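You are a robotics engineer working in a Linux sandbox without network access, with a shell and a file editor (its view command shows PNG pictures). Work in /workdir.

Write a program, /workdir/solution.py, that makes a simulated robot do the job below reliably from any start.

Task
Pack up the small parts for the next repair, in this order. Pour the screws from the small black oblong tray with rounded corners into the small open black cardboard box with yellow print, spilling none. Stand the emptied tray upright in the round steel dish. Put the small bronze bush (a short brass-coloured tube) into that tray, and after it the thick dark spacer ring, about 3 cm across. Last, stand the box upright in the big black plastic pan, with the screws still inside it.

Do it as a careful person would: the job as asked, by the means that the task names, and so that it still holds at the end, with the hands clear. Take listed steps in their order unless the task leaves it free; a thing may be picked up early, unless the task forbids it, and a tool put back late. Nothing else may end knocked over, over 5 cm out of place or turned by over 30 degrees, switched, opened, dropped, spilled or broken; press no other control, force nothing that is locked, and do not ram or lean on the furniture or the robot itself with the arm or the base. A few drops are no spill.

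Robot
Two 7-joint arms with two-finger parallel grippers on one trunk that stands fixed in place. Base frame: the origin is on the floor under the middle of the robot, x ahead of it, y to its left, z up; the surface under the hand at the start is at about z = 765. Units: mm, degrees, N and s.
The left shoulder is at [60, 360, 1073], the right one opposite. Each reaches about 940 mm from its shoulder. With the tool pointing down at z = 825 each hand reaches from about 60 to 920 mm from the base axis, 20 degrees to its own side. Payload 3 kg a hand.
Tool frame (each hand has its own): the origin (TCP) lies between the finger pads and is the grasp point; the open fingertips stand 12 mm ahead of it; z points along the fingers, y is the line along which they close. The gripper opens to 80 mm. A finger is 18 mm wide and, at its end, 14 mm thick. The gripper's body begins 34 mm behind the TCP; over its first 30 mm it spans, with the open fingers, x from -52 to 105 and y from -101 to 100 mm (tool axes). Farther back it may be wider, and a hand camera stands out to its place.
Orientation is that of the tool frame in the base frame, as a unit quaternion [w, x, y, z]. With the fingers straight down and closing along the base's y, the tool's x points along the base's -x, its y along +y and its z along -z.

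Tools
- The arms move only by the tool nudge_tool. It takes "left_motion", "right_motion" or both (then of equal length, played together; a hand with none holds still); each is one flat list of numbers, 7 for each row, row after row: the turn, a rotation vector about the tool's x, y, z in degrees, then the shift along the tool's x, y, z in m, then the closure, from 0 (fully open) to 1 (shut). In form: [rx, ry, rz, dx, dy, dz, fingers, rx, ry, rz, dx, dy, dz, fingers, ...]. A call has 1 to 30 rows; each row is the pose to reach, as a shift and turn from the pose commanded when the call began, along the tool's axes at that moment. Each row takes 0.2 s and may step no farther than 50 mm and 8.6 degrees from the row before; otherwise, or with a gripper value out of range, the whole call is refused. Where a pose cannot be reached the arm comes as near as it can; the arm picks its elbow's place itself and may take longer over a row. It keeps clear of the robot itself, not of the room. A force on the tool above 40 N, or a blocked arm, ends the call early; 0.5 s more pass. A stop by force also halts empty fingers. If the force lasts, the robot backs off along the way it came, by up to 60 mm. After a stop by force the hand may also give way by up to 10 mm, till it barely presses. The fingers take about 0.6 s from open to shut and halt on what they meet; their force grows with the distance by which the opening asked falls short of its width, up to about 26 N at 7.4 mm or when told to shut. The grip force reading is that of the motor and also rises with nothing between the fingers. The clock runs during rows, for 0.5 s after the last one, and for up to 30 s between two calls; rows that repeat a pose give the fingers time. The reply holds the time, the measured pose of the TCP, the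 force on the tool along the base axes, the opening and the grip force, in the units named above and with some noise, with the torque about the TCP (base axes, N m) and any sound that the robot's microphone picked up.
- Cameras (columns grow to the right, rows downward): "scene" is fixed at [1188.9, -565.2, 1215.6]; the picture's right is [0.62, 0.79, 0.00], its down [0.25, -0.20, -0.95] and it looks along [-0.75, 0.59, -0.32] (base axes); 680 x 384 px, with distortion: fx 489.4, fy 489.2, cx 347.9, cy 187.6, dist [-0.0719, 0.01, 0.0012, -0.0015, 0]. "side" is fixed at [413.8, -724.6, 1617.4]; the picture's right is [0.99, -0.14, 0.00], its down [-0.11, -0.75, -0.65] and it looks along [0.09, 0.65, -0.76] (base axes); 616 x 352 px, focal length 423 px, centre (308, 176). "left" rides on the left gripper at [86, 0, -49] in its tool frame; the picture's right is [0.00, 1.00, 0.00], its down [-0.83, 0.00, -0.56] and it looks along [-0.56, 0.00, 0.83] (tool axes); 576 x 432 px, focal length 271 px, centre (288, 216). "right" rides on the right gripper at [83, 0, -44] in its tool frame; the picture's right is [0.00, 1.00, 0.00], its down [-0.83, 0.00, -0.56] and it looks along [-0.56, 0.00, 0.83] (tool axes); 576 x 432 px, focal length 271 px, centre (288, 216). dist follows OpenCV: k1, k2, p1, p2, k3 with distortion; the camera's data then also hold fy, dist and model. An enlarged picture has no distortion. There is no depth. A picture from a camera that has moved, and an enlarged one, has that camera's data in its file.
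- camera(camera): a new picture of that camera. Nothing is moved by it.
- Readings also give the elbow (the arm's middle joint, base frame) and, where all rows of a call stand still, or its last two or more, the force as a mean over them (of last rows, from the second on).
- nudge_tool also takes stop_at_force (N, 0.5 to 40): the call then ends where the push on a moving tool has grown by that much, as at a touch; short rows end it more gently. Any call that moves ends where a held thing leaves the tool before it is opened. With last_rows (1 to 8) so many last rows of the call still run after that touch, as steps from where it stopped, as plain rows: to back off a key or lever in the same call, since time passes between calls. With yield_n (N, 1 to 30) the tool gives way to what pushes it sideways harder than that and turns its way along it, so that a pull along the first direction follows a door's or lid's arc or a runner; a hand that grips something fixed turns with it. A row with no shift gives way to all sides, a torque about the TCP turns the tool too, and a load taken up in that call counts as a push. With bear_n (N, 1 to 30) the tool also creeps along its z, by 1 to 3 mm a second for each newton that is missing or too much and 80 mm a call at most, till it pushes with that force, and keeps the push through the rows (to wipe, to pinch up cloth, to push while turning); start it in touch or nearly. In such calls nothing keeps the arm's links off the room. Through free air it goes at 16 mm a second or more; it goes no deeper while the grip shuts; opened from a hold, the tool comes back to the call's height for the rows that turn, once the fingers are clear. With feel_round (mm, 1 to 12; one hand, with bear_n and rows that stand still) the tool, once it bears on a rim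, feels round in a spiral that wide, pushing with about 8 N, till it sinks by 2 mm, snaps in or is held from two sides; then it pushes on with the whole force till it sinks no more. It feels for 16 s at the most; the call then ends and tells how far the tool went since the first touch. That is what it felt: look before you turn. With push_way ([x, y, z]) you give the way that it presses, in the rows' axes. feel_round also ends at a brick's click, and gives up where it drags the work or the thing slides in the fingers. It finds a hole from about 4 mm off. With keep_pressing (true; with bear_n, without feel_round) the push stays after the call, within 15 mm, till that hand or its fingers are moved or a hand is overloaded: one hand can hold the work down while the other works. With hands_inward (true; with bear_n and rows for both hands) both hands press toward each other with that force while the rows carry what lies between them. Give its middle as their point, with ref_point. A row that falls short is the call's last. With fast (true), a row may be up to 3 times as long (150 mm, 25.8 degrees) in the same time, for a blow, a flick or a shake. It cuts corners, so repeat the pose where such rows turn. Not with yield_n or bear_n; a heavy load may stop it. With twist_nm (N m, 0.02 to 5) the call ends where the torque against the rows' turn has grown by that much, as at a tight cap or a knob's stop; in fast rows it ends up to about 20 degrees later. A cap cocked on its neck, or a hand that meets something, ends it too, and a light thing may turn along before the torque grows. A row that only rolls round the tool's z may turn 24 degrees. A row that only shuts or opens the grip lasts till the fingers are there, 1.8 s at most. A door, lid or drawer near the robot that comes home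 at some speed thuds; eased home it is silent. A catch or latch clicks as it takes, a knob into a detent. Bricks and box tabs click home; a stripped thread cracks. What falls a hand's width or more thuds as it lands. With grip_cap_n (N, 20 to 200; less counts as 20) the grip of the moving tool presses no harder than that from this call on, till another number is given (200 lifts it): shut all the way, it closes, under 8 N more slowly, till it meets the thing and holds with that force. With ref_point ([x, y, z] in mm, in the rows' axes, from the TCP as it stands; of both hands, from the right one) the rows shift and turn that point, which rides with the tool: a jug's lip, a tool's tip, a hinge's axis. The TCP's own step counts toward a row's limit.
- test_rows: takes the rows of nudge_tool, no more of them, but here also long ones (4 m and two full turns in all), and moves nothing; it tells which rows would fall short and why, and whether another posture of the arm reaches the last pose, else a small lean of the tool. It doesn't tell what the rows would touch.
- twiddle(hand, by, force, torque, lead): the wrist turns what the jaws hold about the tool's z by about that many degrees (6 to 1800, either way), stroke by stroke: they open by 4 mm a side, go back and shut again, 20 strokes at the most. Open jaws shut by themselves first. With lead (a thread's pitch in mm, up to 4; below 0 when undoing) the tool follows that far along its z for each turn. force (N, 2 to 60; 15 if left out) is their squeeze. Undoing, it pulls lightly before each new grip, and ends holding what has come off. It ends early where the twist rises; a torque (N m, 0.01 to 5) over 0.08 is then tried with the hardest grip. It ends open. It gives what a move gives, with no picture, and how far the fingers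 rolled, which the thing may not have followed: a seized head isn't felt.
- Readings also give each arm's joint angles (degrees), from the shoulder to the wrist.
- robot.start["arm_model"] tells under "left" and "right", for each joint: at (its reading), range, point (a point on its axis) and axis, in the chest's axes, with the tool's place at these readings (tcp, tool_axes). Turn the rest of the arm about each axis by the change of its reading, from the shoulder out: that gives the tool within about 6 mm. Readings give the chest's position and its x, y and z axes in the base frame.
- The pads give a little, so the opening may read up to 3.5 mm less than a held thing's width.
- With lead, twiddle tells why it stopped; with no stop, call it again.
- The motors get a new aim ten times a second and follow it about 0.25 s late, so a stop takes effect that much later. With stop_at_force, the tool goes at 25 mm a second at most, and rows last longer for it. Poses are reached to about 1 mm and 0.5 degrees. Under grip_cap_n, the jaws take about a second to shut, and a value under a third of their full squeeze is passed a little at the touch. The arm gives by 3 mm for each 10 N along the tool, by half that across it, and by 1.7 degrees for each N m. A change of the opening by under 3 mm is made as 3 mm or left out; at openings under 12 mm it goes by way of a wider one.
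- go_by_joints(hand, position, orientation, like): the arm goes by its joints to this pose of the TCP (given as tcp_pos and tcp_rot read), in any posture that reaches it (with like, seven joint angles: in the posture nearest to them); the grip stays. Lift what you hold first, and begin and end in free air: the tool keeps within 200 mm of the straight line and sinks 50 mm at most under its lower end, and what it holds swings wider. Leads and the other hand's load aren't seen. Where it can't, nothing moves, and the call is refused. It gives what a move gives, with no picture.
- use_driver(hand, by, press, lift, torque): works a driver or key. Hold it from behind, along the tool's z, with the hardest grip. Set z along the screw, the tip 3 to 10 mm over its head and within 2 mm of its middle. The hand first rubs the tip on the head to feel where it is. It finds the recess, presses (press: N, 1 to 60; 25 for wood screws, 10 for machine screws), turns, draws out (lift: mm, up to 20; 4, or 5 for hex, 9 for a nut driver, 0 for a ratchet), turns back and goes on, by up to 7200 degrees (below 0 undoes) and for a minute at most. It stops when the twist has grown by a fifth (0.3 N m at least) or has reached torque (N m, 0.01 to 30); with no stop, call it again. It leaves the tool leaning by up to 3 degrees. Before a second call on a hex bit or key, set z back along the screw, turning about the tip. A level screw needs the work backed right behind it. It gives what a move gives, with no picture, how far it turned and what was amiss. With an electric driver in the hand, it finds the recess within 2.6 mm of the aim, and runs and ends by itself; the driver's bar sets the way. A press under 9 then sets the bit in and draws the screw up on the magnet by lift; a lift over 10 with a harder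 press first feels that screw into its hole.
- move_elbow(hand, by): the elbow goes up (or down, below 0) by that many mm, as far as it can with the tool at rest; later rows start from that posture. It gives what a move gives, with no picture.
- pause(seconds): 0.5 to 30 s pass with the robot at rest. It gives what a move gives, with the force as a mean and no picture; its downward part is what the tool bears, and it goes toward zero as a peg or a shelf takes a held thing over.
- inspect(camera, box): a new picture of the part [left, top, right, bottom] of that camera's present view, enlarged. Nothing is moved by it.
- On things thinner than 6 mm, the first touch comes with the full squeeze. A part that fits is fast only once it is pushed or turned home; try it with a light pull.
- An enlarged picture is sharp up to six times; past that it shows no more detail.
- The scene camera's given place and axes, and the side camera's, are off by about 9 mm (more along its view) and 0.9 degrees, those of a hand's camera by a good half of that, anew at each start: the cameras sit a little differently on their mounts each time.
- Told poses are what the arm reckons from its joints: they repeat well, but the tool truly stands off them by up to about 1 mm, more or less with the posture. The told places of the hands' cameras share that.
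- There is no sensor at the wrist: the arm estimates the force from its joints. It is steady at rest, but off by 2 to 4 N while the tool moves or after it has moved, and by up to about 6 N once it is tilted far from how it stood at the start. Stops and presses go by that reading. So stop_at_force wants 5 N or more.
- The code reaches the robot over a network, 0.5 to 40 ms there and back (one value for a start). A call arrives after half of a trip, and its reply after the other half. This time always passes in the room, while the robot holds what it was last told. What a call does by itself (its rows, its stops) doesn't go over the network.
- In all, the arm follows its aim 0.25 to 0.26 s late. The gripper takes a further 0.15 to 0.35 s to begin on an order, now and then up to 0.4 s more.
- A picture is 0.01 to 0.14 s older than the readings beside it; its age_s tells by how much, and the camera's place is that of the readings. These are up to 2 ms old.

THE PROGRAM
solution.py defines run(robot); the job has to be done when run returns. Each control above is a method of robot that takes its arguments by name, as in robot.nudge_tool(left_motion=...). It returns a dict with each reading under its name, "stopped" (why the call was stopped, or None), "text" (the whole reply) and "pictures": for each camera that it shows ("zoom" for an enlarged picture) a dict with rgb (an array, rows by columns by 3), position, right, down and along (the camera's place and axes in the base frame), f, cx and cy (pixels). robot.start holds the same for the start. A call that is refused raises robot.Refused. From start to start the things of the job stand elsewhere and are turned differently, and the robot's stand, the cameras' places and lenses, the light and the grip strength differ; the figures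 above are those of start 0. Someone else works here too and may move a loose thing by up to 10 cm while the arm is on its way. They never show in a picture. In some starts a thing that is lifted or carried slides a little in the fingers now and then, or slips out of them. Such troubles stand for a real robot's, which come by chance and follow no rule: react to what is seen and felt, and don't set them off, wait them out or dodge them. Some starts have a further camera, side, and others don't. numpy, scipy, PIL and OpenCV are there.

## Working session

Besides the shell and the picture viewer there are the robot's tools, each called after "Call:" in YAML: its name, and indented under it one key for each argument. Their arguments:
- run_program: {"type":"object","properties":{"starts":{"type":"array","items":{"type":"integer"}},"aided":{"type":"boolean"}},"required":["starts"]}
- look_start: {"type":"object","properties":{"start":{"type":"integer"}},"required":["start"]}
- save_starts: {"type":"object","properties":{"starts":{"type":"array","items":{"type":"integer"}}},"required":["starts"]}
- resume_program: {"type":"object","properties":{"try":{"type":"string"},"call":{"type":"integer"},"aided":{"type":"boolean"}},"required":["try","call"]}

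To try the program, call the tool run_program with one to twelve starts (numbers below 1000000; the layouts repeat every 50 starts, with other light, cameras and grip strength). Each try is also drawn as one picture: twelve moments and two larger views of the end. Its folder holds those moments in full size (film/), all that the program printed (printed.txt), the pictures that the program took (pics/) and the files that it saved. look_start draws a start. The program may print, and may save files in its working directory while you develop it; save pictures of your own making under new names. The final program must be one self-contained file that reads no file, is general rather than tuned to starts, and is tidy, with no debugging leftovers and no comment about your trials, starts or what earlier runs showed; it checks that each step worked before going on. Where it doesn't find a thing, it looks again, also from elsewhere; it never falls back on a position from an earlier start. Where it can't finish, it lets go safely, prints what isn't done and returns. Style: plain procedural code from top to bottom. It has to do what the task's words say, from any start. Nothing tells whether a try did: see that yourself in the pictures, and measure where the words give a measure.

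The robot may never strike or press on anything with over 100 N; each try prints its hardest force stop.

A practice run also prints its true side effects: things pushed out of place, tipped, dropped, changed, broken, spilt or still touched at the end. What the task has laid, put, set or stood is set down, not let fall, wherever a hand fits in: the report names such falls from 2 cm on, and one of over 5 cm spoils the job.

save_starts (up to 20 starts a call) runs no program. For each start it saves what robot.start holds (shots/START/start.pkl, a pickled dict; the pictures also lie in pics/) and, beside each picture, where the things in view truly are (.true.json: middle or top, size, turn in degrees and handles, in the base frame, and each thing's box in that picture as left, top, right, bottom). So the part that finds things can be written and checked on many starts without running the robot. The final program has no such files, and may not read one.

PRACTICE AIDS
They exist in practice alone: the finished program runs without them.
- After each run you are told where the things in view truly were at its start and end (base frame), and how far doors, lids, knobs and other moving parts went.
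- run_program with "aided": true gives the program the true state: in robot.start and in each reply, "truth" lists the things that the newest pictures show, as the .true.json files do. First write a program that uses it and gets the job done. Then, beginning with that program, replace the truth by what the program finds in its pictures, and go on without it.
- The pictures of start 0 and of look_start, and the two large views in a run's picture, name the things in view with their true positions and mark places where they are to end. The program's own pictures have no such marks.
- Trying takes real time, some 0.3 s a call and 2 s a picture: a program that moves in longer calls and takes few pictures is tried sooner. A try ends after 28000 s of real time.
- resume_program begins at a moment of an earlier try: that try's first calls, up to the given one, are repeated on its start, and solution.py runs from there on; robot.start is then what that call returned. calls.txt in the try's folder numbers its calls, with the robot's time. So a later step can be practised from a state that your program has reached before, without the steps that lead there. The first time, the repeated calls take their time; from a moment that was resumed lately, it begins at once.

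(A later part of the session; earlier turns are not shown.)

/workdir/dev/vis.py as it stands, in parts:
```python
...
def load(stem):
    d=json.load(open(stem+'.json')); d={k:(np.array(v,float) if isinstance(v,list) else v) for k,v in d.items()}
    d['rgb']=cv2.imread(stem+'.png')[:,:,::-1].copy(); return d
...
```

Call:
run_program:
  starts: [39,40,41,42,43,44,45,46,47,48,49,0]
  aided: true

```text
start 39: the program ran to its end; ended at 254 s after 149 calls; force stops 0; side effects: none; picture: runs/021_start39/film.png
truly, at the start (base frame, mm): screw tray middle [850.0, 24.0, 776.0], turned -28.0 degrees; box of wood screws middle [405.0, -82.0, 786.0], turned 1.0 degrees; screw middle [838.0, 22.0, 772.0], turned -4.0 degrees; screw middle [874.0, 9.0, 772.0], turned 46.0 degrees; steel parts dish middle [298.0, 113.0, 781.0], turned 98.0 degrees; bronze bush middle [337.0, -1.0, 769.0], turned 113.0 degrees; spacer ring middle [273.0, 301.0, 766.0], turned 132.0 degrees; drain pan middle [305.0, -450.0, 789.0], turned 40.0 degrees; compressor shaft middle [576.0, 254.0, 878.0], turned to -0.0 degrees (shut 0.0, open 360.0); compressor middle [580.0, 261.0, 820.0], turned -90.0 degrees; cold chisel middle [629.0, 183.0, 770.0], turned 1.0 degrees; screwdriver middle [670.0, -151.0, 778.0], turned 17.0 degrees; socket wrench middle [534.0, 150.0, 768.0], turned 4.0 degrees; clutch plate middle [744.0, 286.0, 775.0], turned -80.0 degrees; short socket middle [715.0, 161.0, 776.0], turned 5.0 degrees; hook pick middle [597.0, 119.0, 769.0], turned -32.0 degrees
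truly, at the end (base frame, mm): screw tray middle [298.0, 116.0, 785.0], turned -120.0 degrees; box of wood screws middle [321.0, -436.0, 790.0], turned 39.0 degrees; steel parts dish middle [298.0, 113.0, 781.0], turned 98.0 degrees; bronze bush middle [316.0, 146.0, 787.0], turned -177.0 degrees; spacer ring middle [294.0, 108.0, 784.0], turned 139.0 degrees; drain pan middle [305.0, -450.0, 789.0], turned 40.0 degrees
truly, parts that move: compressor shaft turns from 0 (shut) to 360 (open) degrees: -0 at the start, -0 to -0 on the way, -0 at the end; puller left jaw turns from -8 (shut) to 30 (open) degrees: -0 at the start, -0 to -0 on the way, 0 at the end; straight circlip pliers handle turns from 0 (shut) to 32 (open) degrees: 0 at the start, 0 to 0 on the way, 0 at the end; long nose pliers handle turns from 0 (shut) to 32 (open) degrees: 0 at the start, 0 to 0 on the way, 0 at the end; puller tip slides from -50 (shut) to 20 (open) mm: -0 at the start, -0 to -0 on the way, 0 at the end; puller right jaw turns from -8 (shut) to 30 (open) degrees: -0 at the start, -0 to -0 on the way, 0 at the end; puller screw turns from 0 (shut) to 360 (open) degrees: -0 at the start, -0 to -0 on the way, 0 at the end
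tray right 37 ;  err dish locate [3.2 4.8 0. ] tilt 0 0
bush right 32 ; ring right 14 ; box right 120 ; The job is done.
END (3, 0, 25, 0) (-35, 1, 13, 0) (9, 1, 10, 0) (21, 0, 30, 0)

start 40: the program ran to its end; ended at 317 s after 174 calls; force stops 0; side effects: none; picture: runs/021_start40/film.png
truly, at the start (base frame, mm): screw tray middle [900.0, 174.0, 776.0], turned -28.0 degrees; box of wood screws middle [419.0, -38.0, 786.0], turned 177.0 degrees; steel parts dish middle [460.0, 169.0, 781.0], turned 5.0 degrees; bronze bush middle [268.0, 70.0, 769.0], turned 33.0 degrees; spacer ring middle [288.0, 521.0, 766.0], turned 116.0 degrees; drain pan middle [351.0, -318.0, 789.0], turned 97.0 degrees; compressor shaft middle [626.0, 404.0, 878.0], turned to -0.0 degrees (shut 0.0, open 360.0); compressor middle [630.0, 411.0, 820.0], turned -90.0 degrees; socket wrench middle [584.0, 300.0, 768.0], turned 4.0 degrees; screwdriver middle [720.0, -1.0, 778.0], turned 17.0 degrees; long nose pliers middle [745.0, -41.0, 770.0], turned 14.0 degrees; club hammer middle [719.0, -94.0, 780.0], turned 6.0 degrees; long nose pliers handle middle [732.0, -28.0, 770.0], turned to 0.0 degrees (shut 0.0, open 32.0); hook pick middle [647.0, 269.0, 769.0], turned -32.0 degrees; cold chisel middle [679.0, 333.0, 770.0], turned 1.0 degrees
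truly, at the end (base frame, mm): screw tray middle [460.0, 169.0, 785.0], turned 121.0 degrees; box of wood screws middle [350.0, -321.0, 790.0], turned 96.0 degrees; screw middle [351.0, -318.0, 770.0], turned -152.0 degrees; screw middle [376.0, -325.0, 774.0], turned 2.0 degrees; screw middle [368.0, -313.0, 770.0], turned -11.0 degrees; screw middle [367.0, -337.0, 770.0], turned -46.0 degrees; steel parts dish middle [460.0, 169.0, 781.0], turned 5.0 degrees; bronze bush middle [443.0, 199.0, 787.0], turned -2.0 degrees; spacer ring middle [464.0, 160.0, 784.0], turned -71.0 degrees; drain pan middle [351.0, -318.0, 789.0], turned 97.0 degrees
truly, parts that move: compressor shaft turns from 0 (shut) to 360 (open) degrees: -0 at the start, -0 to -0 on the way, -0 at the end; long nose pliers handle turns from 0 (shut) to 32 (open) degrees: 0 at the start, 0 to 0 on the way, 0 at the end; puller tip slides from -50 (shut) to 20 (open) mm: -0 at the start, -0 to -0 on the way, -0 at the end; puller right jaw turns from -8 (shut) to 30 (open) degrees: -0 at the start, -0 to -0 on the way, -0 at the end; puller left jaw turns from -8 (shut) to 30 (open) degrees: -0 at the start, -0 to -0 on the way, -0 at the end; puller screw turns from 0 (shut) to 360 (open) degrees: -0 at the start, -0 to -0 on the way, -0 at the end; pulley bearing turns from 0 (shut) to 360 (open) degrees: -0 at the start, -0 to -0 on the way, -0 at the end; straight circlip pliers handle turns from 0 (shut) to 32 (open) degrees: 0 at the start, 0 to 0 on the way, 0 at the end
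tray left 213 ; bush right 13 ; ring left 47 ; box left 23 ;  STOP stopped in row 10 (left hand): the held thing left the tool; the comma 266.2 box
Trouble: the box has slipped out of the fingers.
 dropped box [395.0, -136.0, 786.0] 0 tcp [ 389. -163.  877.]
 err box find [ 0.5  4.6 -1.1] tilt 5 0
box left 63 ; The job is done.
END (0, 0, 25, 0) (34, -1, 13, 0) (-10, 1, 10, 0) (-3, 1, 30, 0)

start 41: the program ran to its end; ended at 302 s after 175 calls; force stops 0; side effects: none; picture: runs/021_start41/film.png
truly, at the start (base frame, mm): screw tray middle [850.0, 74.0, 776.0], turned -28.0 degrees; box of wood screws middle [386.0, -159.0, 786.0], turned -161.0 degrees; screw middle [838.0, 72.0, 772.0], turned -4.0 degrees; screw middle [874.0, 59.0, 772.0], turned 46.0 degrees; steel parts dish middle [419.0, 6.0, 781.0], turned -86.0 degrees; bronze bush middle [307.0, -76.0, 769.0], turned 41.0 degrees; spacer ring middle [301.0, 305.0, 766.0], turned 2.0 degrees; drain pan middle [377.0, -358.0, 789.0], turned 90.0 degrees; compressor shaft middle [576.0, 304.0, 878.0], turned to -0.0 degrees (shut 0.0, open 360.0); compressor middle [580.0, 311.0, 820.0], turned -90.0 degrees; screwdriver middle [670.0, -101.0, 778.0], turned 17.0 degrees; cold chisel middle [629.0, 233.0, 770.0], turned 1.0 degrees; hook pick middle [597.0, 169.0, 769.0], turned -32.0 degrees; 8 mm spanner middle [661.0, 174.0, 767.0], turned 147.0 degrees; socket wrench middle [534.0, 200.0, 768.0], turned 4.0 degrees; long nose pliers middle [695.0, -141.0, 770.0], turned 14.0 degrees
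truly, at the end (base frame, mm): screw tray middle [420.0, 6.0, 785.0], turned 39.0 degrees; box of wood screws middle [379.0, -355.0, 790.0], turned -89.0 degrees; screw middle [398.0, -362.0, 770.0], turned 157.0 degrees; screw middle [406.0, -348.0, 770.0], turned -76.0 degrees; screw middle [385.0, -336.0, 770.0], turned -65.0 degrees; screw middle [369.0, -382.0, 770.0], turned -142.0 degrees; steel parts dish middle [419.0, 6.0, 781.0], turned -86.0 degrees; bronze bush middle [449.0, 26.0, 787.0], turned 164.0 degrees; spacer ring middle [414.0, 0.0, 784.0], turned -29.0 degrees; drain pan middle [377.0, -358.0, 789.0], turned 90.0 degrees
truly, parts that move: compressor shaft turns from 0 (shut) to 360 (open) degrees: -0 at the start, -0 to -0 on the way, -0 at the end; puller left jaw turns from -8 (shut) to 30 (open) degrees: -0 at the start, -0 to 0.2 on the way, 0.2 at the end; puller tip slides from -50 (shut) to 20 (open) mm: -0 at the start, -0 to -0 on the way, -0 at the end; puller screw turns from 0 (shut) to 360 (open) degrees: -0 at the start, -0 to -0 on the way, -0 at the end; long nose pliers handle turns from 0 (shut) to 32 (open) degrees: 0 at the start, 0 to 0 on the way, 0 at the end; puller right jaw turns from -8 (shut) to 30 (open) degrees: -0 at the start, -0 to 0.1 on the way, 0.1 at the end; pulley bearing turns from 0 (shut) to 360 (open) degrees: -0 at the start, -0 to -0 on the way, -0 at the end; straight circlip pliers handle turns from 0 (shut) to 32 (open) degrees: 0 at the start, 0 to 0 on the way, 0 at the end
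box right 181 ; tray left 172 ; bush left 16 ; ring right 13 ; box left 27 ; The job is done.
END (0, 1, 25, 0) (35, -3, 13, 0) (-8, -1, 10, 0) (3, -2, 30, 0)

start 42: the program ran to its end; ended at 425 s after 241 calls; force stops 0; side effects: none; picture: runs/021_start42/film.png
truly, at the start (base frame, mm): screw tray middle [900.0, 74.0, 776.0], turned -28.0 degrees; box of wood screws middle [398.0, -224.0, 786.0], turned -118.0 degrees; screw middle [888.0, 72.0, 772.0], turned -4.0 degrees; screw middle [924.0, 59.0, 772.0], turned 46.0 degrees; steel parts dish middle [384.0, 172.0, 781.0], turned 86.0 degrees; bronze bush middle [481.0, -118.0, 769.0], turned 147.0 degrees; spacer ring middle [409.0, 313.0, 766.0], turned 66.0 degrees; drain pan middle [345.0, -431.0, 789.0], turned 11.0 degrees; compressor shaft middle [626.0, 304.0, 878.0], turned to -0.0 degrees (shut 0.0, open 360.0); compressor middle [630.0, 311.0, 820.0], turned -90.0 degrees; cold chisel middle [679.0, 233.0, 770.0], turned 1.0 degrees; screwdriver middle [720.0, -101.0, 778.0], turned 17.0 degrees; hook pick middle [647.0, 169.0, 769.0], turned -32.0 degrees; 8 mm spanner middle [711.0, 174.0, 767.0], turned 147.0 degrees; short socket middle [765.0, 211.0, 776.0], turned 5.0 degrees; long nose pliers middle [745.0, -141.0, 770.0], turned 14.0 degrees
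truly, at the end (base frame, mm): screw tray middle [385.0, 167.0, 785.0], turned 118.0 degrees; box of wood screws middle [366.0, -426.0, 790.0], turned -168.0 degrees; steel parts dish middle [384.0, 172.0, 781.0], turned 86.0 degrees; bronze bush middle [371.0, 198.0, 787.0], turned -141.0 degrees; spacer ring middle [390.0, 160.0, 784.0], turned -6.0 degrees; drain pan middle [345.0, -431.0, 789.0], turned 11.0 degrees
truly, parts that move: compressor shaft turns from 0 (shut) to 360 (open) degrees: -0 at the start, -0 to -0 on the way, -0 at the end; puller left jaw turns from -8 (shut) to 30 (open) degrees: -0 at the start, -0 to 0.3 on the way, 0.3 at the end; puller tip slides from -50 (shut) to 20 (open) mm: -0 at the start, -0 to -0 on the way, -0 at the end; long nose pliers handle turns from 0 (shut) to 32 (open) degrees: 0 at the start, 0 to 0 on the way, 0 at the end; pulley bearing turns from 0 (shut) to 360 (open) degrees: -0 at the start, -0 to -0 on the way, -0 at the end; puller right jaw turns from -8 (shut) to 30 (open) degrees: -0 at the start, -0 to -0 on the way, 0 at the end; puller screw turns from 0 (shut) to 360 (open) degrees: -0 at the start, -0 to -0 on the way, -0 at the end; straight circlip pliers handle turns from 0 (shut) to 32 (open) degrees: 0 at the start, 0 to 0 on the way, 0 at the end
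box left 89 ; Trouble: the box did not come to stand where it should.
Trouble: the box did not come to stand where it should.
Trouble: the box did not come to stand where it should.
Trouble: the box did not come to stand where it should.
Trouble: the box did not come to stand where it should.
Trouble: the box did not come to stand where it should.
Trouble: the box did not come to stand where it should.
 STOP stopped in row 9 (left hand): the held thing left the tool; the comman 155.8 box
Trouble: the box has slipped out of the fingers.
 dropped box [432.0, 0.0, 786.0] 0 tcp [440.   1. 852.]
 err box find [-4.6 -0.9  0.2] tilt 5 0
box right 88 ; tray left 85 ; bush right 13 ; ring right 14 ; box right 38 ; The job is done.
END (-5, -1, 25, 0) (34, -2, 13, 0) (-9, -1, 10, 0) (22, 1, 30, 0)

start 43: the program ran to its end; ended at 314 s after 186 calls; force stops 0; side effects: none; picture: runs/021_start43/film.png
truly, at the start (base frame, mm): screw tray middle [850.0, 24.0, 776.0], turned -28.0 degrees; box of wood screws middle [405.0, -130.0, 786.0], turned -90.0 degrees; screw middle [825.0, 42.0, 772.0], turned 76.0 degrees; screw middle [838.0, 22.0, 772.0], turned -4.0 degrees; screw middle [858.0, 30.0, 772.0], turned 146.0 degrees; steel parts dish middle [427.0, 29.0, 781.0], turned 98.0 degrees; bronze bush middle [394.0, 164.0, 769.0], turned -101.0 degrees; spacer ring middle [423.0, 380.0, 766.0], turned 25.0 degrees; drain pan middle [353.0, -297.0, 789.0], turned 6.0 degrees; compressor shaft middle [576.0, 254.0, 878.0], turned to -0.0 degrees (shut 0.0, open 360.0); screwdriver middle [670.0, -151.0, 778.0], turned 17.0 degrees; long nose pliers middle [695.0, -191.0, 770.0], turned 14.0 degrees; club hammer middle [669.0, -244.0, 780.0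], turned 6.0 degrees; long nose pliers handle middle [682.0, -178.0, 770.0], turned to 0.0 degrees (shut 0.0, open 32.0); compressor middle [580.0, 261.0, 820.0], turned -90.0 degrees; deep socket middle [642.0, -44.0, 773.0], turned -129.0 degrees
truly, at the end (base frame, mm): screw tray middle [428.0, 29.0, 785.0], turned -100.0 degrees; box of wood screws middle [373.0, -295.0, 790.0], turned -173.0 degrees; screw middle [378.0, -313.0, 770.0], turned -51.0 degrees; steel parts dish middle [427.0, 29.0, 781.0], turned 98.0 degrees; bronze bush middle [422.0, -5.0, 787.0], turned 170.0 degrees; spacer ring middle [431.0, 37.0, 784.0], turned 157.0 degrees; drain pan middle [353.0, -297.0, 789.0], turned 6.0 degrees
truly, parts that move: compressor shaft turns from 0 (shut) to 360 (open) degrees: -0 at the start, -0 to -0 on the way, -0 at the end; long nose pliers handle turns from 0 (shut) to 32 (open) degrees: 0 at the start, 0 to 0 on the way, 0 at the end; puller left jaw turns from -8 (shut) to 30 (open) degrees: -0 at the start, -0.2 to -0 on the way, -0.2 at the end; straight circlip pliers handle turns from 0 (shut) to 32 (open) degrees: 0 at the start, 0 to 0 on the way, 0 at the end; puller tip slides from -50 (shut) to 20 (open) mm: -0 at the start, -0 to -0 on the way, -0 at the end; puller right jaw turns from -8 (shut) to 30 (open) degrees: -0 at the start, -0 to -0 on the way, -0 at the end; puller screw turns from 0 (shut) to 360 (open) degrees: -0 at the start, -0 to -0 on the way, -0 at the end
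box right 54 ; tray right 43 ;  err tray locate [-2.7  3.1  0. ] tilt 0 0
 err tray locate [-1.8  3.4  0. ] tilt 0 0
 err tray locate [-0.   3.1  0. ] tilt 0 0
bush right 14 ; ring right 14 ;  err ring locate [-3.  -0.2  0. ] tilt 0 0
 err dish locate [-5.7  2.7  0. ] tilt 0 0
 err tray locate [-3.9  1.7  0. ] tilt 0 0
Trouble: the ring did not come to stand where it should.
 err dish locate [ 5.4 -0.3  0. ] tilt 0 0
 err tray locate [ 3.8 -2.2  0. ] tilt 0 0
Trouble: the ring did not come to stand where it should.
box right 44 ; The job is done.
END (0, -1, 25, 0) (35, 0, 13, 0) (-8, 2, 10, 0) (20, 0, 30, 0)

start 44: the program ran to its end; ended at 306 s after 175 calls; force stops 0; side effects: none; picture: runs/021_start44/film.png
truly, at the start (base frame, mm): screw tray middle [850.0, 24.0, 776.0], turned -28.0 degrees; box of wood screws middle [267.0, -175.0, 786.0], turned -79.0 degrees; steel parts dish middle [298.0, 91.0, 781.0], turned -6.0 degrees; bronze bush middle [311.0, -54.0, 769.0], turned -5.0 degrees; spacer ring middle [385.0, 374.0, 766.0], turned 19.0 degrees; drain pan middle [312.0, -496.0, 789.0], turned -88.0 degrees; compressor shaft middle [576.0, 254.0, 878.0], turned to -0.0 degrees (shut 0.0, open 360.0); screwdriver middle [670.0, -151.0, 778.0], turned 17.0 degrees; long nose pliers middle [695.0, -191.0, 770.0], turned 14.0 degrees; compressor middle [580.0, 261.0, 820.0], turned -90.0 degrees; long nose pliers handle middle [682.0, -178.0, 770.0], turned to 0.0 degrees (shut 0.0, open 32.0); club hammer middle [669.0, -244.0, 780.0], turned 6.0 degrees; cold chisel middle [629.0, 184.0, 770.0], turned 1.0 degrees; short socket middle [715.0, 161.0, 776.0], turned 5.0 degrees; hook pick middle [597.0, 119.0, 769.0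], turned -32.0 degrees; 8 mm spanner middle [661.0, 124.0, 767.0], turned 147.0 degrees
truly, at the end (base frame, mm): screw tray middle [296.0, 91.0, 785.0], turned -20.0 degrees; box of wood screws middle [311.0, -493.0, 790.0], turned -73.0 degrees; screw middle [290.0, -505.0, 770.0], turned 169.0 degrees; screw middle [318.0, -496.0, 774.0], turned 127.0 degrees; steel parts dish middle [298.0, 91.0, 781.0], turned -6.0 degrees; bronze bush middle [329.0, 79.0, 787.0], turned -54.0 degrees; spacer ring middle [287.0, 96.0, 784.0], turned -146.0 degrees; drain pan middle [312.0, -496.0, 789.0], turned -88.0 degrees
truly, parts that move: compressor shaft turns from 0 (shut) to 360 (open) degrees: -0 at the start, -0 to -0 on the way, -0 at the end; long nose pliers handle turns from 0 (shut) to 32 (open) degrees: 0 at the start, 0 to 0 on the way, 0 at the end; puller left jaw turns from -8 (shut) to 30 (open) degrees: -0 at the start, -0 to -0 on the way, -0 at the end; straight circlip pliers handle turns from 0 (shut) to 32 (open) degrees: 0 at the start, 0 to 0 on the way, 0 at the end; puller tip slides from -50 (shut) to 20 (open) mm: -0 at the start, -0 to -0 on the way, -0 at the end; puller right jaw turns from -8 (shut) to 30 (open) degrees: -0 at the start, -0 to -0 on the way, 0 at the end; puller screw turns from 0 (shut) to 360 (open) degrees: -0 at the start, -0 to -0 on the way, -0 at the end; second case latch turns from 0 (shut) to 100 (open) degrees: -0 at the start, -0 to -0 on the way, -0 at the end
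box left 36 ; tray right 32 ; bush left 15 ;  err dish locate [ 1.1 -4.   0. ] tilt 0 0
 err dish locate [-2.5 -2.7  0. ] tilt 0 0
ring right 17 ; box right 79 ; The job is done.
END (-2, 0, 25, 0) (35, 0, 13, 0) (-10, 2, 10, 0) (-3, -1, 30, 0)

start 45: the program ran to its end; ended at 324 s after 179 calls; force stops 0; side effects: none; picture: runs/021_start45/film.png
truly, at the start (base frame, mm): screw tray middle [850.0, 124.0, 776.0], turned -28.0 degrees; box of wood screws middle [385.0, -77.0, 786.0], turned 66.0 degrees; screw middle [838.0, 122.0, 772.0], turned -4.0 degrees; screw middle [874.0, 109.0, 772.0], turned 46.0 degrees; steel parts dish middle [327.0, 143.0, 781.0], turned -20.0 degrees; bronze bush middle [245.0, -30.0, 769.0], turned 6.0 degrees; spacer ring middle [311.0, 272.0, 766.0], turned 93.0 degrees; drain pan middle [438.0, -372.0, 789.0], turned 91.0 degrees; compressor shaft middle [576.0, 354.0, 878.0], turned to -0.0 degrees (shut 0.0, open 360.0); screwdriver middle [670.0, -51.0, 778.0], turned 17.0 degrees; compressor middle [580.0, 361.0, 820.0], turned -90.0 degrees; long nose pliers middle [695.0, -91.0, 770.0], turned 14.0 degrees; socket wrench middle [534.0, 250.0, 768.0], turned 4.0 degrees; long nose pliers handle middle [682.0, -78.0, 770.0], turned to 0.0 degrees (shut 0.0, open 32.0); hook pick middle [597.0, 219.0, 769.0], turned -32.0 degrees; club hammer middle [669.0, -144.0, 780.0], turned 6.0 degrees
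truly, at the end (base frame, mm): screw tray middle [328.0, 142.0, 785.0], turned 123.0 degrees; box of wood screws middle [439.0, -371.0, 790.0], turned -90.0 degrees; screw middle [466.0, -354.0, 770.0], turned 84.0 degrees; screw middle [463.0, -387.0, 774.0], turned -160.0 degrees; screw middle [462.0, -371.0, 770.0], turned -20.0 degrees; screw middle [462.0, -378.0, 770.0], turned 0.0 degrees; steel parts dish middle [327.0, 143.0, 781.0], turned -20.0 degrees; bronze bush middle [311.0, 173.0, 787.0], turned -24.0 degrees; spacer ring middle [333.0, 135.0, 784.0], turned 66.0 degrees; drain pan middle [438.0, -372.0, 789.0], turned 91.0 degrees
truly, parts that move: compressor shaft turns from 0 (shut) to 360 (open) degrees: -0 at the start, -0 to -0 on the way, -0 at the end; long nose pliers handle turns from 0 (shut) to 32 (open) degrees: 0 at the start, 0 to 0 on the way, 0 at the end; puller left jaw turns from -8 (shut) to 30 (open) degrees: -0 at the start, -0 to -0 on the way, -0 at the end; puller tip slides from -50 (shut) to 20 (open) mm: -0 at the start, -0 to -0 on the way, -0 at the end; puller screw turns from 0 (shut) to 360 (open) degrees: -0 at the start, -0 to -0 on the way, -0 at the end; puller right jaw turns from -8 (shut) to 30 (open) degrees: -0 at the start, -0 to -0 on the way, -0 at the end; pulley bearing turns from 0 (shut) to 360 (open) degrees: -0 at the start, -0 to -0 on the way, -0 at the end; straight circlip pliers handle turns from 0 (shut) to 32 (open) degrees: 0 at the start, 0 to 0 on the way, 0 at the end
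box left 243 ;  MOVED box [83 10  0] -5.0 80.9 nudge_tool (74, 175)
Trouble: the box has been moved.
box left 235 ; tray left 233 ; bush right 14 ; ring right 14 ; box right 26 ; The job is done.
END (1, -1, 25, 0) (35, -3, 13, 0) (-9, 0, 10, 0) (1, -1, 30, 0)

start 46: the program ran to its end; ended at 295 s after 175 calls; force stops 0; side effects: none; picture: runs/021_start46/film.png
truly, at the start (base frame, mm): screw tray middle [850.0, 24.0, 776.0], turned -28.0 degrees; box of wood screws middle [321.0, -131.0, 786.0], turned 157.0 degrees; steel parts dish middle [303.0, 158.0, 781.0], turned -120.0 degrees; bronze bush middle [456.0, -8.0, 769.0], turned -128.0 degrees; spacer ring middle [361.0, 373.0, 766.0], turned 172.0 degrees; drain pan middle [341.0, -433.0, 789.0], turned -149.0 degrees; compressor shaft middle [576.0, 254.0, 878.0], turned to -0.0 degrees (shut 0.0, open 360.0); compressor middle [580.0, 261.0, 820.0], turned -90.0 degrees; screwdriver middle [670.0, -151.0, 778.0], turned 17.0 degrees; cold chisel middle [629.0, 183.0, 770.0], turned 1.0 degrees; long nose pliers middle [695.0, -191.0, 770.0], turned 14.0 degrees; long nose pliers handle middle [682.0, -178.0, 770.0], turned to 0.0 degrees (shut 0.0, open 32.0); clutch plate middle [744.0, 286.0, 775.0], turned -80.0 degrees; short socket middle [715.0, 161.0, 776.0], turned 5.0 degrees; club hammer middle [669.0, -244.0, 780.0], turned 6.0 degrees; 8 mm spanner middle [661.0, 124.0, 767.0], turned 147.0 degrees
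truly, at the end (base frame, mm): screw tray middle [304.0, 158.0, 785.0], turned 0.0 degrees; box of wood screws middle [359.0, -422.0, 790.0], turned -150.0 degrees; steel parts dish middle [303.0, 158.0, 781.0], turned -120.0 degrees; bronze bush middle [338.0, 156.0, 787.0], turned -123.0 degrees; spacer ring middle [295.0, 158.0, 784.0], turned -78.0 degrees; drain pan middle [341.0, -433.0, 789.0], turned -149.0 degrees
truly, parts that move: compressor shaft turns from 0 (shut) to 360 (open) degrees: -0 at the start, -0 to -0 on the way, -0 at the end; long nose pliers handle turns from 0 (shut) to 32 (open) degrees: 0 at the start, 0 to 0 on the way, 0 at the end; puller left jaw turns from -8 (shut) to 30 (open) degrees: -0 at the start, -0 to 0.1 on the way, 0.1 at the end; straight circlip pliers handle turns from 0 (shut) to 32 (open) degrees: 0 at the start, 0 to 0 on the way, 0 at the end; puller tip slides from -50 (shut) to 20 (open) mm: -0 at the start, -0 to -0 on the way, 0 at the end; puller right jaw turns from -8 (shut) to 30 (open) degrees: -0 at the start, -0.1 to -0 on the way, -0.1 at the end; puller screw turns from 0 (shut) to 360 (open) degrees: -0 at the start, -0 to -0 on the way, 0 at the end; second case latch turns from 0 (shut) to 100 (open) degrees: -0 at the start, -0 to -0 on the way, -0 at the end
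box left 34 ; tray right 32 ; bush right 15 ; ring right 15 ; box right 48 ;  err pan locate [-4.2 -2.3  0. ] tilt 0 0
The job is done.
END (0, 1, 25, 0) (34, -2, 13, 0) (-9, 0, 10, 0) (-21, 0, 30, 0)

start 47: the program ran to its end; ended at 269 s after 156 calls; force stops 0; side effects: none; picture: runs/021_start47/film.png
truly, at the start (base frame, mm): screw tray middle [900.0, 74.0, 776.0], turned -28.0 degrees; box of wood screws middle [470.0, -56.0, 786.0], turned -83.0 degrees; screw middle [908.0, 80.0, 772.0], turned 146.0 degrees; steel parts dish middle [342.0, 165.0, 781.0], turned -20.0 degrees; bronze bush middle [410.0, 41.0, 769.0], turned -64.0 degrees; spacer ring middle [297.0, 464.0, 766.0], turned -62.0 degrees; drain pan middle [413.0, -373.0, 789.0], turned -26.0 degrees; compressor shaft middle [626.0, 304.0, 878.0], turned to -0.0 degrees (shut 0.0, open 360.0); compressor middle [630.0, 311.0, 820.0], turned -90.0 degrees; socket wrench middle [584.0, 200.0, 768.0], turned 4.0 degrees; cold chisel middle [679.0, 233.0, 770.0], turned 1.0 degrees; hook pick middle [647.0, 169.0, 769.0], turned -32.0 degrees; screwdriver middle [720.0, -101.0, 778.0], turned 17.0 degrees; 8 mm spanner middle [711.0, 174.0, 767.0], turned 147.0 degrees; long nose pliers handle middle [732.0, -128.0, 770.0], turned to 0.0 degrees (shut 0.0, open 32.0); long nose pliers middle [745.0, -141.0, 770.0], turned 14.0 degrees
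truly, at the end (base frame, mm): screw tray middle [344.0, 164.0, 785.0], turned 80.0 degrees; box of wood screws middle [414.0, -374.0, 790.0], turned 154.0 degrees; steel parts dish middle [342.0, 165.0, 781.0], turned -20.0 degrees; bronze bush middle [339.0, 130.0, 787.0], turned -53.0 degrees; spacer ring middle [348.0, 173.0, 784.0], turned -92.0 degrees; drain pan middle [413.0, -373.0, 789.0], turned -26.0 degrees
truly, parts that move: compressor shaft turns from 0 (shut) to 360 (open) degrees: -0 at the start, -0 to -0 on the way, -0 at the end; long nose pliers handle turns from 0 (shut) to 32 (open) degrees: 0 at the start, 0 to 0 on the way, 0 at the end; puller left jaw turns from -8 (shut) to 30 (open) degrees: -0 at the start, -0 to -0 on the way, 0 at the end; puller tip slides from -50 (shut) to 20 (open) mm: -0 at the start, -0 to -0 on the way, -0 at the end; pulley bearing turns from 0 (shut) to 360 (open) degrees: -0 at the start, -0 to -0 on the way, -0 at the end; puller right jaw turns from -8 (shut) to 30 (open) degrees: -0 at the start, -0 to -0 on the way, 0 at the end; puller screw turns from 0 (shut) to 360 (open) degrees: -0 at the start, -0 to -0 on the way, -0 at the end; straight circlip pliers handle turns from 0 (shut) to 32 (open) degrees: 0 at the start, 0 to 0 on the way, 0 at the end
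tray left 109 ; bush right 25 ; ring left 83 ; box right 23 ; The job is done.
END (2, 0, 25, 0) (-34, -1, 13, 0) (10, -2, 10, 0) (1, 0, 30, 0)

start 48: the program ran to its end; ended at 318 s after 176 calls; force stops 0; side effects: none; picture: runs/021_start48/film.png
truly, at the start (base frame, mm): screw tray middle [850.0, 124.0, 776.0], turned -28.0 degrees; box of wood screws middle [419.0, -167.0, 786.0], turned 76.0 degrees; screw middle [825.0, 142.0, 772.0], turned 76.0 degrees; screw middle [838.0, 122.0, 772.0], turned -4.0 degrees; screw middle [874.0, 109.0, 772.0], turned 46.0 degrees; steel parts dish middle [352.0, 208.0, 781.0], turned 35.0 degrees; bronze bush middle [222.0, -40.0, 769.0], turned 68.0 degrees; spacer ring middle [294.0, 394.0, 766.0], turned 84.0 degrees; drain pan middle [430.0, -407.0, 789.0], turned 14.0 degrees; compressor shaft middle [576.0, 354.0, 878.0], turned to -0.0 degrees (shut 0.0, open 360.0); compressor middle [580.0, 361.0, 820.0], turned -90.0 degrees; screwdriver middle [670.0, -51.0, 778.0], turned 17.0 degrees; long nose pliers middle [695.0, -91.0, 770.0], turned 14.0 degrees; club hammer middle [669.0, -144.0, 780.0], turned 6.0 degrees; long nose pliers handle middle [682.0, -78.0, 770.0], turned to 0.0 degrees (shut 0.0, open 32.0); cold chisel middle [629.0, 284.0, 770.0], turned 1.0 degrees
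truly, at the end (base frame, mm): screw tray middle [350.0, 211.0, 785.0], turned 121.0 degrees; box of wood screws middle [428.0, -406.0, 790.0], turned 14.0 degrees; screw middle [396.0, -394.0, 770.0], turned 168.0 degrees; screw middle [428.0, -381.0, 770.0], turned 30.0 degrees; screw middle [416.0, -401.0, 770.0], turned 84.0 degrees; screw middle [442.0, -380.0, 770.0], turned 50.0 degrees; steel parts dish middle [352.0, 208.0, 781.0], turned 35.0 degrees; bronze bush middle [333.0, 241.0, 787.0], turned 42.0 degrees; spacer ring middle [354.0, 204.0, 784.0], turned 134.0 degrees; drain pan middle [430.0, -407.0, 789.0], turned 14.0 degrees
truly, parts that move: compressor shaft turns from 0 (shut) to 360 (open) degrees: -0 at the start, -0 to -0 on the way, -0 at the end; long nose pliers handle turns from 0 (shut) to 32 (open) degrees: 0 at the start, 0 to 0 on the way, 0 at the end; puller left jaw turns from -8 (shut) to 30 (open) degrees: -0 at the start, -0 to -0 on the way, -0 at the end; puller tip slides from -50 (shut) to 20 (open) mm: -0 at the start, -0 to -0 on the way, -0 at the end; puller screw turns from 0 (shut) to 360 (open) degrees: -0 at the start, -0 to -0 on the way, -0 at the end; puller right jaw turns from -8 (shut) to 30 (open) degrees: -0 at the start, -0 to -0 on the way, -0 at the end; pulley bearing turns from 0 (shut) to 360 (open) degrees: -0 at the start, -0 to -0 on the way, -0 at the end; straight circlip pliers handle turns from 0 (shut) to 32 (open) degrees: 0 at the start, 0 to 0 on the way, 0 at the end
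box left 238 ; tray left 235 ; bush right 16 ; ring right 16 ;  err dish locate [4.9 0.3 0. ] tilt 0 0
 err dish locate [ 3.8 -3.2  0. ] tilt 0 0
box right 23 ; The job is done.
END (0, 4, 25, 0) (34, -1, 13, 0) (-8, 0, 10, 0) (-2, 1, 30, 0)

start 49: the program ran to its end; ended at 280 s after 154 calls; force stops 0; side effects: none; picture: runs/021_start49/film.png
truly, at the start (base frame, mm): screw tray middle [900.0, 124.0, 776.0], turned -28.0 degrees; box of wood screws middle [487.0, -48.0, 786.0], turned 3.0 degrees; screw middle [888.0, 122.0, 772.0], turned -4.0 degrees; steel parts dish middle [361.0, 354.0, 781.0], turned -129.0 degrees; bronze bush middle [280.0, 108.0, 769.0], turned 125.0 degrees; spacer ring middle [465.0, 549.0, 766.0], turned 47.0 degrees; drain pan middle [508.0, -382.0, 789.0], turned 32.0 degrees; compressor shaft middle [626.0, 354.0, 878.0], turned to -0.0 degrees (shut 0.0, open 360.0); compressor middle [630.0, 361.0, 820.0], turned -90.0 degrees; socket wrench middle [584.0, 250.0, 768.0], turned 4.0 degrees; cold chisel middle [679.0, 284.0, 770.0], turned 1.0 degrees; hook pick middle [647.0, 219.0, 769.0], turned -32.0 degrees; 8 mm spanner middle [711.0, 224.0, 767.0], turned 147.0 degrees; short socket middle [765.0, 261.0, 776.0], turned 5.0 degrees; screwdriver middle [720.0, -51.0, 778.0], turned 17.0 degrees; extension bar middle [664.0, 94.0, 770.0], turned -164.0 degrees
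truly, at the end (base frame, mm): screw tray middle [364.0, 355.0, 785.0], turned 157.0 degrees; box of wood screws middle [507.0, -382.0, 790.0], turned 33.0 degrees; screw middle [522.0, -394.0, 770.0], turned 48.0 degrees; screw middle [495.0, -361.0, 770.0], turned 104.0 degrees; screw middle [484.0, -375.0, 770.0], turned -146.0 degrees; screw middle [513.0, -349.0, 770.0], turned 107.0 degrees; steel parts dish middle [361.0, 354.0, 781.0], turned -129.0 degrees; bronze bush middle [331.0, 366.0, 787.0], turned 177.0 degrees; spacer ring middle [373.0, 351.0, 784.0], turned 14.0 degrees; drain pan middle [508.0, -382.0, 789.0], turned 32.0 degrees
truly, parts that move: compressor shaft turns from 0 (shut) to 360 (open) degrees: -0 at the start, -0 to -0 on the way, -0 at the end; puller tip slides from -50 (shut) to 20 (open) mm: -0 at the start, -0 to -0 on the way, -0 at the end; puller left jaw turns from -8 (shut) to 30 (open) degrees: -0 at the start, -0 to -0 on the way, -0 at the end; puller right jaw turns from -8 (shut) to 30 (open) degrees: -0 at the start, -0 to -0 on the way, -0 at the end; puller screw turns from 0 (shut) to 360 (open) degrees: -0 at the start, -0 to -0 on the way, -0 at the end; long nose pliers handle turns from 0 (shut) to 32 (open) degrees: 0 at the start, 0 to 0 on the way, 0 at the end; pulley bearing turns from 0 (shut) to 360 (open) degrees: -0 at the start, -0 to -0 on the way, -0 at the end; straight circlip pliers handle turns from 0 (shut) to 32 (open) degrees: 0 at the start, 0 to 0 on the way, 0 at the end
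tray left 202 ; bush right 15 ; ring left 52 ; box right 23 ; The job is done.
END (-3, 2, 25, 0) (35, 3, 13, 0) (-10, 0, 10, 0) (-1, 1, 30, 0)

start 0: the program ran to its end; ended at 289 s after 156 calls; force stops 0; side effects: none; picture: runs/021_start0/film.png
truly, at the start (base frame, mm): screw tray middle [850.0, 124.0, 776.0], turned -28.0 degrees; box of wood screws middle [341.0, 22.0, 786.0], turned 1.0 degrees; screw middle [825.0, 142.0, 772.0], turned 76.0 degrees; screw middle [858.0, 130.0, 772.0], turned 146.0 degrees; steel parts dish middle [365.0, 174.0, 781.0], turned 0.0 degrees; bronze bush middle [248.0, 171.0, 769.0], turned -121.0 degrees; spacer ring middle [343.0, 337.0, 766.0], turned -99.0 degrees; drain pan middle [333.0, -271.0, 789.0], turned 67.0 degrees; compressor shaft middle [576.0, 354.0, 878.0], turned to -0.0 degrees (shut 0.0, open 360.0); compressor middle [580.0, 361.0, 820.0], turned -90.0 degrees; socket wrench middle [534.0, 250.0, 768.0], turned 4.0 degrees; screwdriver middle [670.0, -51.0, 778.0], turned 17.0 degrees; cold chisel middle [629.0, 283.0, 770.0], turned 1.0 degrees; hook pick middle [597.0, 219.0, 769.0], turned -32.0 degrees; long nose pliers handle middle [682.0, -78.0, 770.0], turned to 0.0 degrees (shut 0.0, open 32.0); long nose pliers middle [695.0, -91.0, 770.0], turned 14.0 degrees
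truly, at the end (base frame, mm): screw tray middle [366.0, 173.0, 785.0], turned 120.0 degrees; box of wood screws middle [331.0, -274.0, 790.0], turned -113.0 degrees; screw middle [344.0, -273.0, 770.0], turned -16.0 degrees; screw middle [334.0, -302.0, 770.0], turned -56.0 degrees; screw middle [354.0, -285.0, 770.0], turned -102.0 degrees; screw middle [344.0, -296.0, 770.0], turned 3.0 degrees; steel parts dish middle [365.0, 174.0, 781.0], turned 0.0 degrees; bronze bush middle [348.0, 203.0, 787.0], turned -117.0 degrees; spacer ring middle [371.0, 165.0, 784.0], turned -128.0 degrees; drain pan middle [333.0, -271.0, 789.0], turned 67.0 degrees
truly, parts that move: compressor shaft turns from 0 (shut) to 360 (open) degrees: -0 at the start, -0 to -0 on the way, -0 at the end; long nose pliers handle turns from 0 (shut) to 32 (open) degrees: 0 at the start, 0 to 0 on the way, 0 at the end; puller left jaw turns from -8 (shut) to 30 (open) degrees: -0 at the start, -0 to 0.2 on the way, 0.2 at the end; puller tip slides from -50 (shut) to 20 (open) mm: -0 at the start, -0 to -0 on the way, -0 at the end; puller screw turns from 0 (shut) to 360 (open) degrees: -0 at the start, -0 to -0 on the way, -0 at the end; puller right jaw turns from -8 (shut) to 30 (open) degrees: -0 at the start, -0 to 0.1 on the way, 0.1 at the end; pulley bearing turns from 0 (shut) to 360 (open) degrees: -0 at the start, -0 to -0 on the way, -0 at the end
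tray left 266 ; bush right 13 ; ring right 13 ; box left 24 ;  err pan locate [-2.4 -5.1  0. ] tilt 0 0
The job is done.
END (1, -1, 25, 0) (35, 1, 13, 0) (-9, 0, 10, 0) (-4, 1, 30, 0)
```

```bash
cd /workdir; cat /tmp/d3.py; cat dev/rl.py; python - <<'E'
import pickle,numpy as np
L=pickle.load(open('runs/021_start42/log.pkl','rb'))
np.set_printoptions(precision=1,suppress=True,linewidth=200)
for e in L['log']:
    if 70<e[1]<160:
        b=[t for t in (e[6] or []) if t['name']=='box of wood screws']
        print(e[0][:6],e[1],e[2][:3,3],e[4],e[7],e[8]['left'][1],b and (b[0]['centre'],b[0]['yaw'],b[0]['tilt']))
E
```

```text
import pickle,sys,numpy as np
np.set_printoptions(suppress=True,linewidth=200,precision=0)
L=pickle.load(open('runs/%s/log.pkl'%sys.argv[1],'rb'))
for e in L['log']:
    if float(sys.argv[2])<e[1]<float(sys.argv[3]): print(e[0][:5],e[1],e[7],'L',e[2][:3,3],e[2][:3,2].round(2)*100,np.array(e[8]['left'][0]),'R',e[3][:3,3],np.array(e[8]['right'][0]))
exec(''.join(open(f'src/{f}.py').read() for f in('10_head','20_arm','30_see','35_find','40_job'))+open('dev/off.py').read())
sys.path.insert(0,'dev'); from mont import mont
np.set_printoptions(suppress=True,linewidth=200,precision=2)
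def loadrun(d):
    L=pickle.load(open(f'runs/{d}/log.pkl','rb')); world.update(L['world'])
    class R: start=pickle.load(open('shots/%d/start.pkl'%(int(d.split('start')[1])%50),'rb'))
    world['robot']=R
    for v in L['views']: v['rgb']=cv2.imdecode(v['rgb'],1); v['free']=np.float32(np.unpackbits(v['free'],axis=1))
    return L
def tru(v,k):
    t=v['note']['truth'][k]; return upright([*t['centre'][:2],t['centre'][2]-t['size'][2]/2],t['yaw'])
def draw(v,*items):
    im=np.ascontiguousarray((v['rgb']*(.6+.4*v['free'][...,None])).astype(np.uint8)[...,::-1])
    for (k,p),c in zip(items,[(0,255,0),(0,0,255),(255,255,0),(255,0,255)]):
        for u in project(v,apply(p,rim_of(k)[0])): cv2.circle(im,tuple(int(round(x)) for x in np.clip(u,-9,999)),1,c,-1)
    return im
go_by_ 71.7 [ 349.9  640.3 1180.1] 80.0 None [-0.6, -2.2, 0.5] ([398.0, -224.0, 786.0], -118.0, 0)
nudge_ 72.9 [ 349.9  640.3 1180.1] 80.0 None [-0.7, -2.3, 0.8] ([398.0, -224.0, 786.0], -118.0, 0)
go_by_ 76.5 [ 398.5 -225.4  959.7] 80.0 None [-1.9, -0.9, -0.9] ([398.0, -224.0, 786.0], -118.0, 0)
nudge_ 78.4 [ 395.5 -226.7  860.8] 80.0 None [-0.7, -0.5, 0.0] ([398.0, -224.0, 786.0], -118.0, 0)
nudge_ 80.1 [ 397.7 -224.7  833.5] 80.0 None [-1.5, -0.7, 0.4] ([398.0, -224.0, 786.0], -118.0, 0)
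nudge_ 81.4 [ 398.3 -223.9  830.5] 80.0 None [-2.3, -0.8, 0.5] ([398.0, -224.0, 786.0], -118.0, 0)
nudge_ 84.1 [ 398.2 -223.9  798.1] 80.0 None [0.7, -1.1, 1.9] ([398.0, -224.0, 786.0], -118.0, 0)
nudge_ 85.6 [ 398.2 -223.8  798. ] 71.4 None [-1.0, -0.3, 3.1] ([398.0, -224.0, 786.0], -118.0, 0)
nudge_ 86.8 [ 398.4 -223.7  809. ] 71.4 box [-0.3, -0.7, -3.0] ([398.0, -224.0, 797.0], -118.0, 0)
nudge_ 88.1 [ 398.  -224.3  860.7] 71.4 box [0.9, -2.4, -3.0] ([397.0, -224.0, 849.0], -118.0, 0)
nudge_ 92.2 [ 399.8 -119.6  838.2] 71.4 box [-0.7, -4.5, -1.1] ([400.0, -120.0, 827.0], 179.0, 0)
nudge_ 93.2 [ 400.5 -120.3  826.5] 66.6 box [-1.5, -1.4, 1.7] ([401.0, -121.0, 786.0], 179.0, 0)
nudge_ 94.3 [ 399.9 -120.2  825.1] 66.6 box [-1.2, -0.5, 2.9] ([401.0, -120.0, 786.0], 179.0, 0)
pause 95.8 [ 399.9 -120.2  825.1] 66.6 box [-1.4, -1.0, 1.9] ([401.0, -120.0, 786.0], 179.0, 0)
nudge_ 97.0 [ 400.2 -119.8  869.5] 66.6 box [-1.0, -0.3, -1.0] ([401.0, -120.0, 830.0], 179.0, 0)
nudge_ 101.5 [439.3 -40.6 838.7] 66.6 box [-0.8, -1.6, 0.0] ([440.0, -41.0, 800.0], -161.0, 0)
nudge_ 102.4 [440.2 -40.  826.4] 66.6 box [-0.6, -1.4, -0.6] ([441.0, -40.0, 787.0], -160.0, 0)
nudge_ 103.5 [440.7 -39.9 825. ] 66.6 box [-0.5, -2.3, -1.1] ([441.0, -40.0, 786.0], -160.0, 0)
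pause 105.0 [440.7 -40.  825.2] 66.6 box [-0.7, -2.2, -1.0] ([441.0, -40.0, 786.0], -160.0, 0)
nudge_ 106.2 [440.6 -40.1 869.4] 66.6 box [-1.4, -2.2, -2.6] ([441.0, -40.0, 830.0], -160.0, 0)
nudge_ 110.5 [459.8 -20.  838.6] 66.6 box [0.7, -0.1, -3.0] ([460.0, -20.0, 800.0], -141.0, 0)
nudge_ 111.4 [459.9 -19.8 825.8] 66.6 box [-1.8, 0.4, -4.0] ([460.0, -20.0, 787.0], -140.0, 0)
nudge_ 112.5 [460.2 -19.5 825. ] 66.6 box [-2.2, -0.4, -2.1] ([460.0, -19.0, 786.0], -140.0, 0)
pause 114.1 [460.2 -19.6 825. ] 66.6 box [-2.3, -0.4, -2.2] ([460.0, -19.0, 786.0], -140.0, 0)
nudge_ 115.4 [459.5 -19.5 869.8] 66.6 box [1.0, -2.7, -1.9] ([460.0, -19.0, 831.0], -140.0, 0)
nudge_ 119.8 [461.   19.8 839. ] 66.6 box [-0.9, -3.3, -2.5] ([462.0, 20.0, 800.0], -141.0, 0)
nudge_ 120.9 [459.5  19.9 825.1] 66.6 box [-0.2, -0.4, -2.2] ([460.0, 20.0, 786.0], -141.0, 0)
nudge_ 121.9 [459.9  19.7 824.9] 66.6 box [1.1, 0.3, -2.9] ([461.0, 20.0, 786.0], -141.0, 0)
pause 123.5 [459.9  19.7 825. ] 66.6 box [0.8, 0.2, -2.7] ([461.0, 20.0, 786.0], -141.0, 0)
nudge_ 124.8 [459.4  20.  869.8] 66.6 box [0.4, -1.5, -1.6] ([460.0, 20.0, 831.0], -141.0, 0)
nudge_ 129.1 [380.4 -40.5 837.9] 66.6 box [-0.6, -0.3, -3.8] ([380.0, -40.0, 799.0], -141.0, 1)
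nudge_ 130.0 [379.6 -40.  826.5] 66.6 box [1.4, 1.2, -1.1] ([380.0, -40.0, 788.0], -141.0, 0)
nudge_ 131.2 [379.8 -39.7 824.8] 66.6 box [0.0, 0.1, -2.6] ([380.0, -39.0, 786.0], -141.0, 0)
pause 132.8 [379.8 -39.8 825. ] 66.6 box [0.1, 0.4, -2.8] ([380.0, -40.0, 786.0], -141.0, 0)
nudge_ 134.1 [379.8 -39.2 869.1] 66.6 box [0.5, 0.6, -3.7] ([380.0, -39.0, 830.0], -141.0, 0)
nudge_ 138.2 [420.5 -20.7 838.8] 66.6 box [0.5, -1.6, -2.0] ([420.0, -21.0, 800.0], -121.0, 1)
nudge_ 139.1 [419.6 -19.8 825.7] 66.6 box [-1.3, -0.7, -0.7] ([420.0, -20.0, 787.0], -121.0, 0)
nudge_ 140.2 [419.9 -19.7 825. ] 66.6 box [-2.2, -0.6, -1.3] ([420.0, -19.0, 786.0], -121.0, 0)
pause 141.8 [420.  -19.7 825.1] 66.6 box [-1.9, -0.8, -1.2] ([420.0, -19.0, 786.0], -121.0, 0)
nudge_ 142.9 [419.7 -19.5 870. ] 66.6 box [-0.3, 0.0, -3.2] ([420.0, -19.0, 831.0], -121.0, 0)
nudge_ 146.8 [380.2 -20.4 838.1] 66.6 box [0.4, -0.4, -2.3] ([380.0, -20.0, 799.0], -121.0, 0)
nudge_ 147.8 [380.  -20.1 825.3] 66.6 box [0.0, -1.2, -2.4] ([380.0, -20.0, 787.0], -121.0, 0)
nudge_ 148.8 [380.2 -19.9 824.8] 66.6 box [0.1, -1.2, -2.9] ([380.0, -20.0, 786.0], -121.0, 0)
pause 150.3 [380.3 -19.9 824.9] 66.6 box [-0.1, -1.1, -3.0] ([380.0, -20.0, 786.0], -121.0, 0)
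nudge_ 151.7 [380.1 -20.2 869.9] 66.6 box [-0.8, 0.8, -0.8] ([380.0, -20.0, 831.0], -121.0, 0)
nudge_ 155.8 [440.3   0.8 852.6] 20.8 box [-0.5, -0.4, 1.3] ([432.0, 0.0, 786.0], -102.0, 0)
pause 157.3 [440.3   0.6 852.5] 0.0 box [-0.2, -0.8, 2.0] ([432.0, 0.0, 786.0], -102.0, 0)
nudge_ 158.2 [440.5   0.9 870. ] 0.0 None [1.4, -0.5, 0.4] ([432.0, 0.0, 786.0], -102.0, 0)
nudge_ 159.3 [439.7   0.7 960.6] 0.0 None [-0.3, -0.9, 0.4] ([432.0, 0.0, 786.0], -102.0, 0)
```

```bash
cd /workdir && cat > /tmp/b1.py <<'E'
import pickle,numpy as np,glob
np.set_printoptions(precision=1,suppress=True,linewidth=200)
for f in sorted(glob.glob('runs/0[12][0189]_start*/log.pkl')):
    L=pickle.load(open(f,'rb')); out=[]; prev=None
    for e in L['log']:
        if e[7]=='box':
            b=[t for t in (e[6] or []) if t['name']=='box of wood screws']
            if not b: continue
            s=0 if np.linalg.norm(e[2][:3,3]-b[0]['centre'])<np.linalg.norm(e[3][:3,3]-b[0]['centre']) else 1
            T=e[2+s]; d=T[2,3]-b[0]['centre'][2]; o=e[4+s]
            if prev is None: out.append('| lean %d'%np.degrees(np.arccos(-T[2,2])))
            if prev is None or abs(d-prev[0])>3 or abs(o-prev[1])>2: out.append('(%.0f %.1f)'%(d,o)); prev=(d,o)
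        else: prev=None
    print(f.split('/')[1],' '.join(out))
E
python /tmp/b1.py
```

```text
Traceback (most recent call last):
  File "/tmp/b1.py", line 5, in <module>
    for e in L['log']:
             ~^^^^^^^
TypeError: list indices must be integers or slices, not str
```

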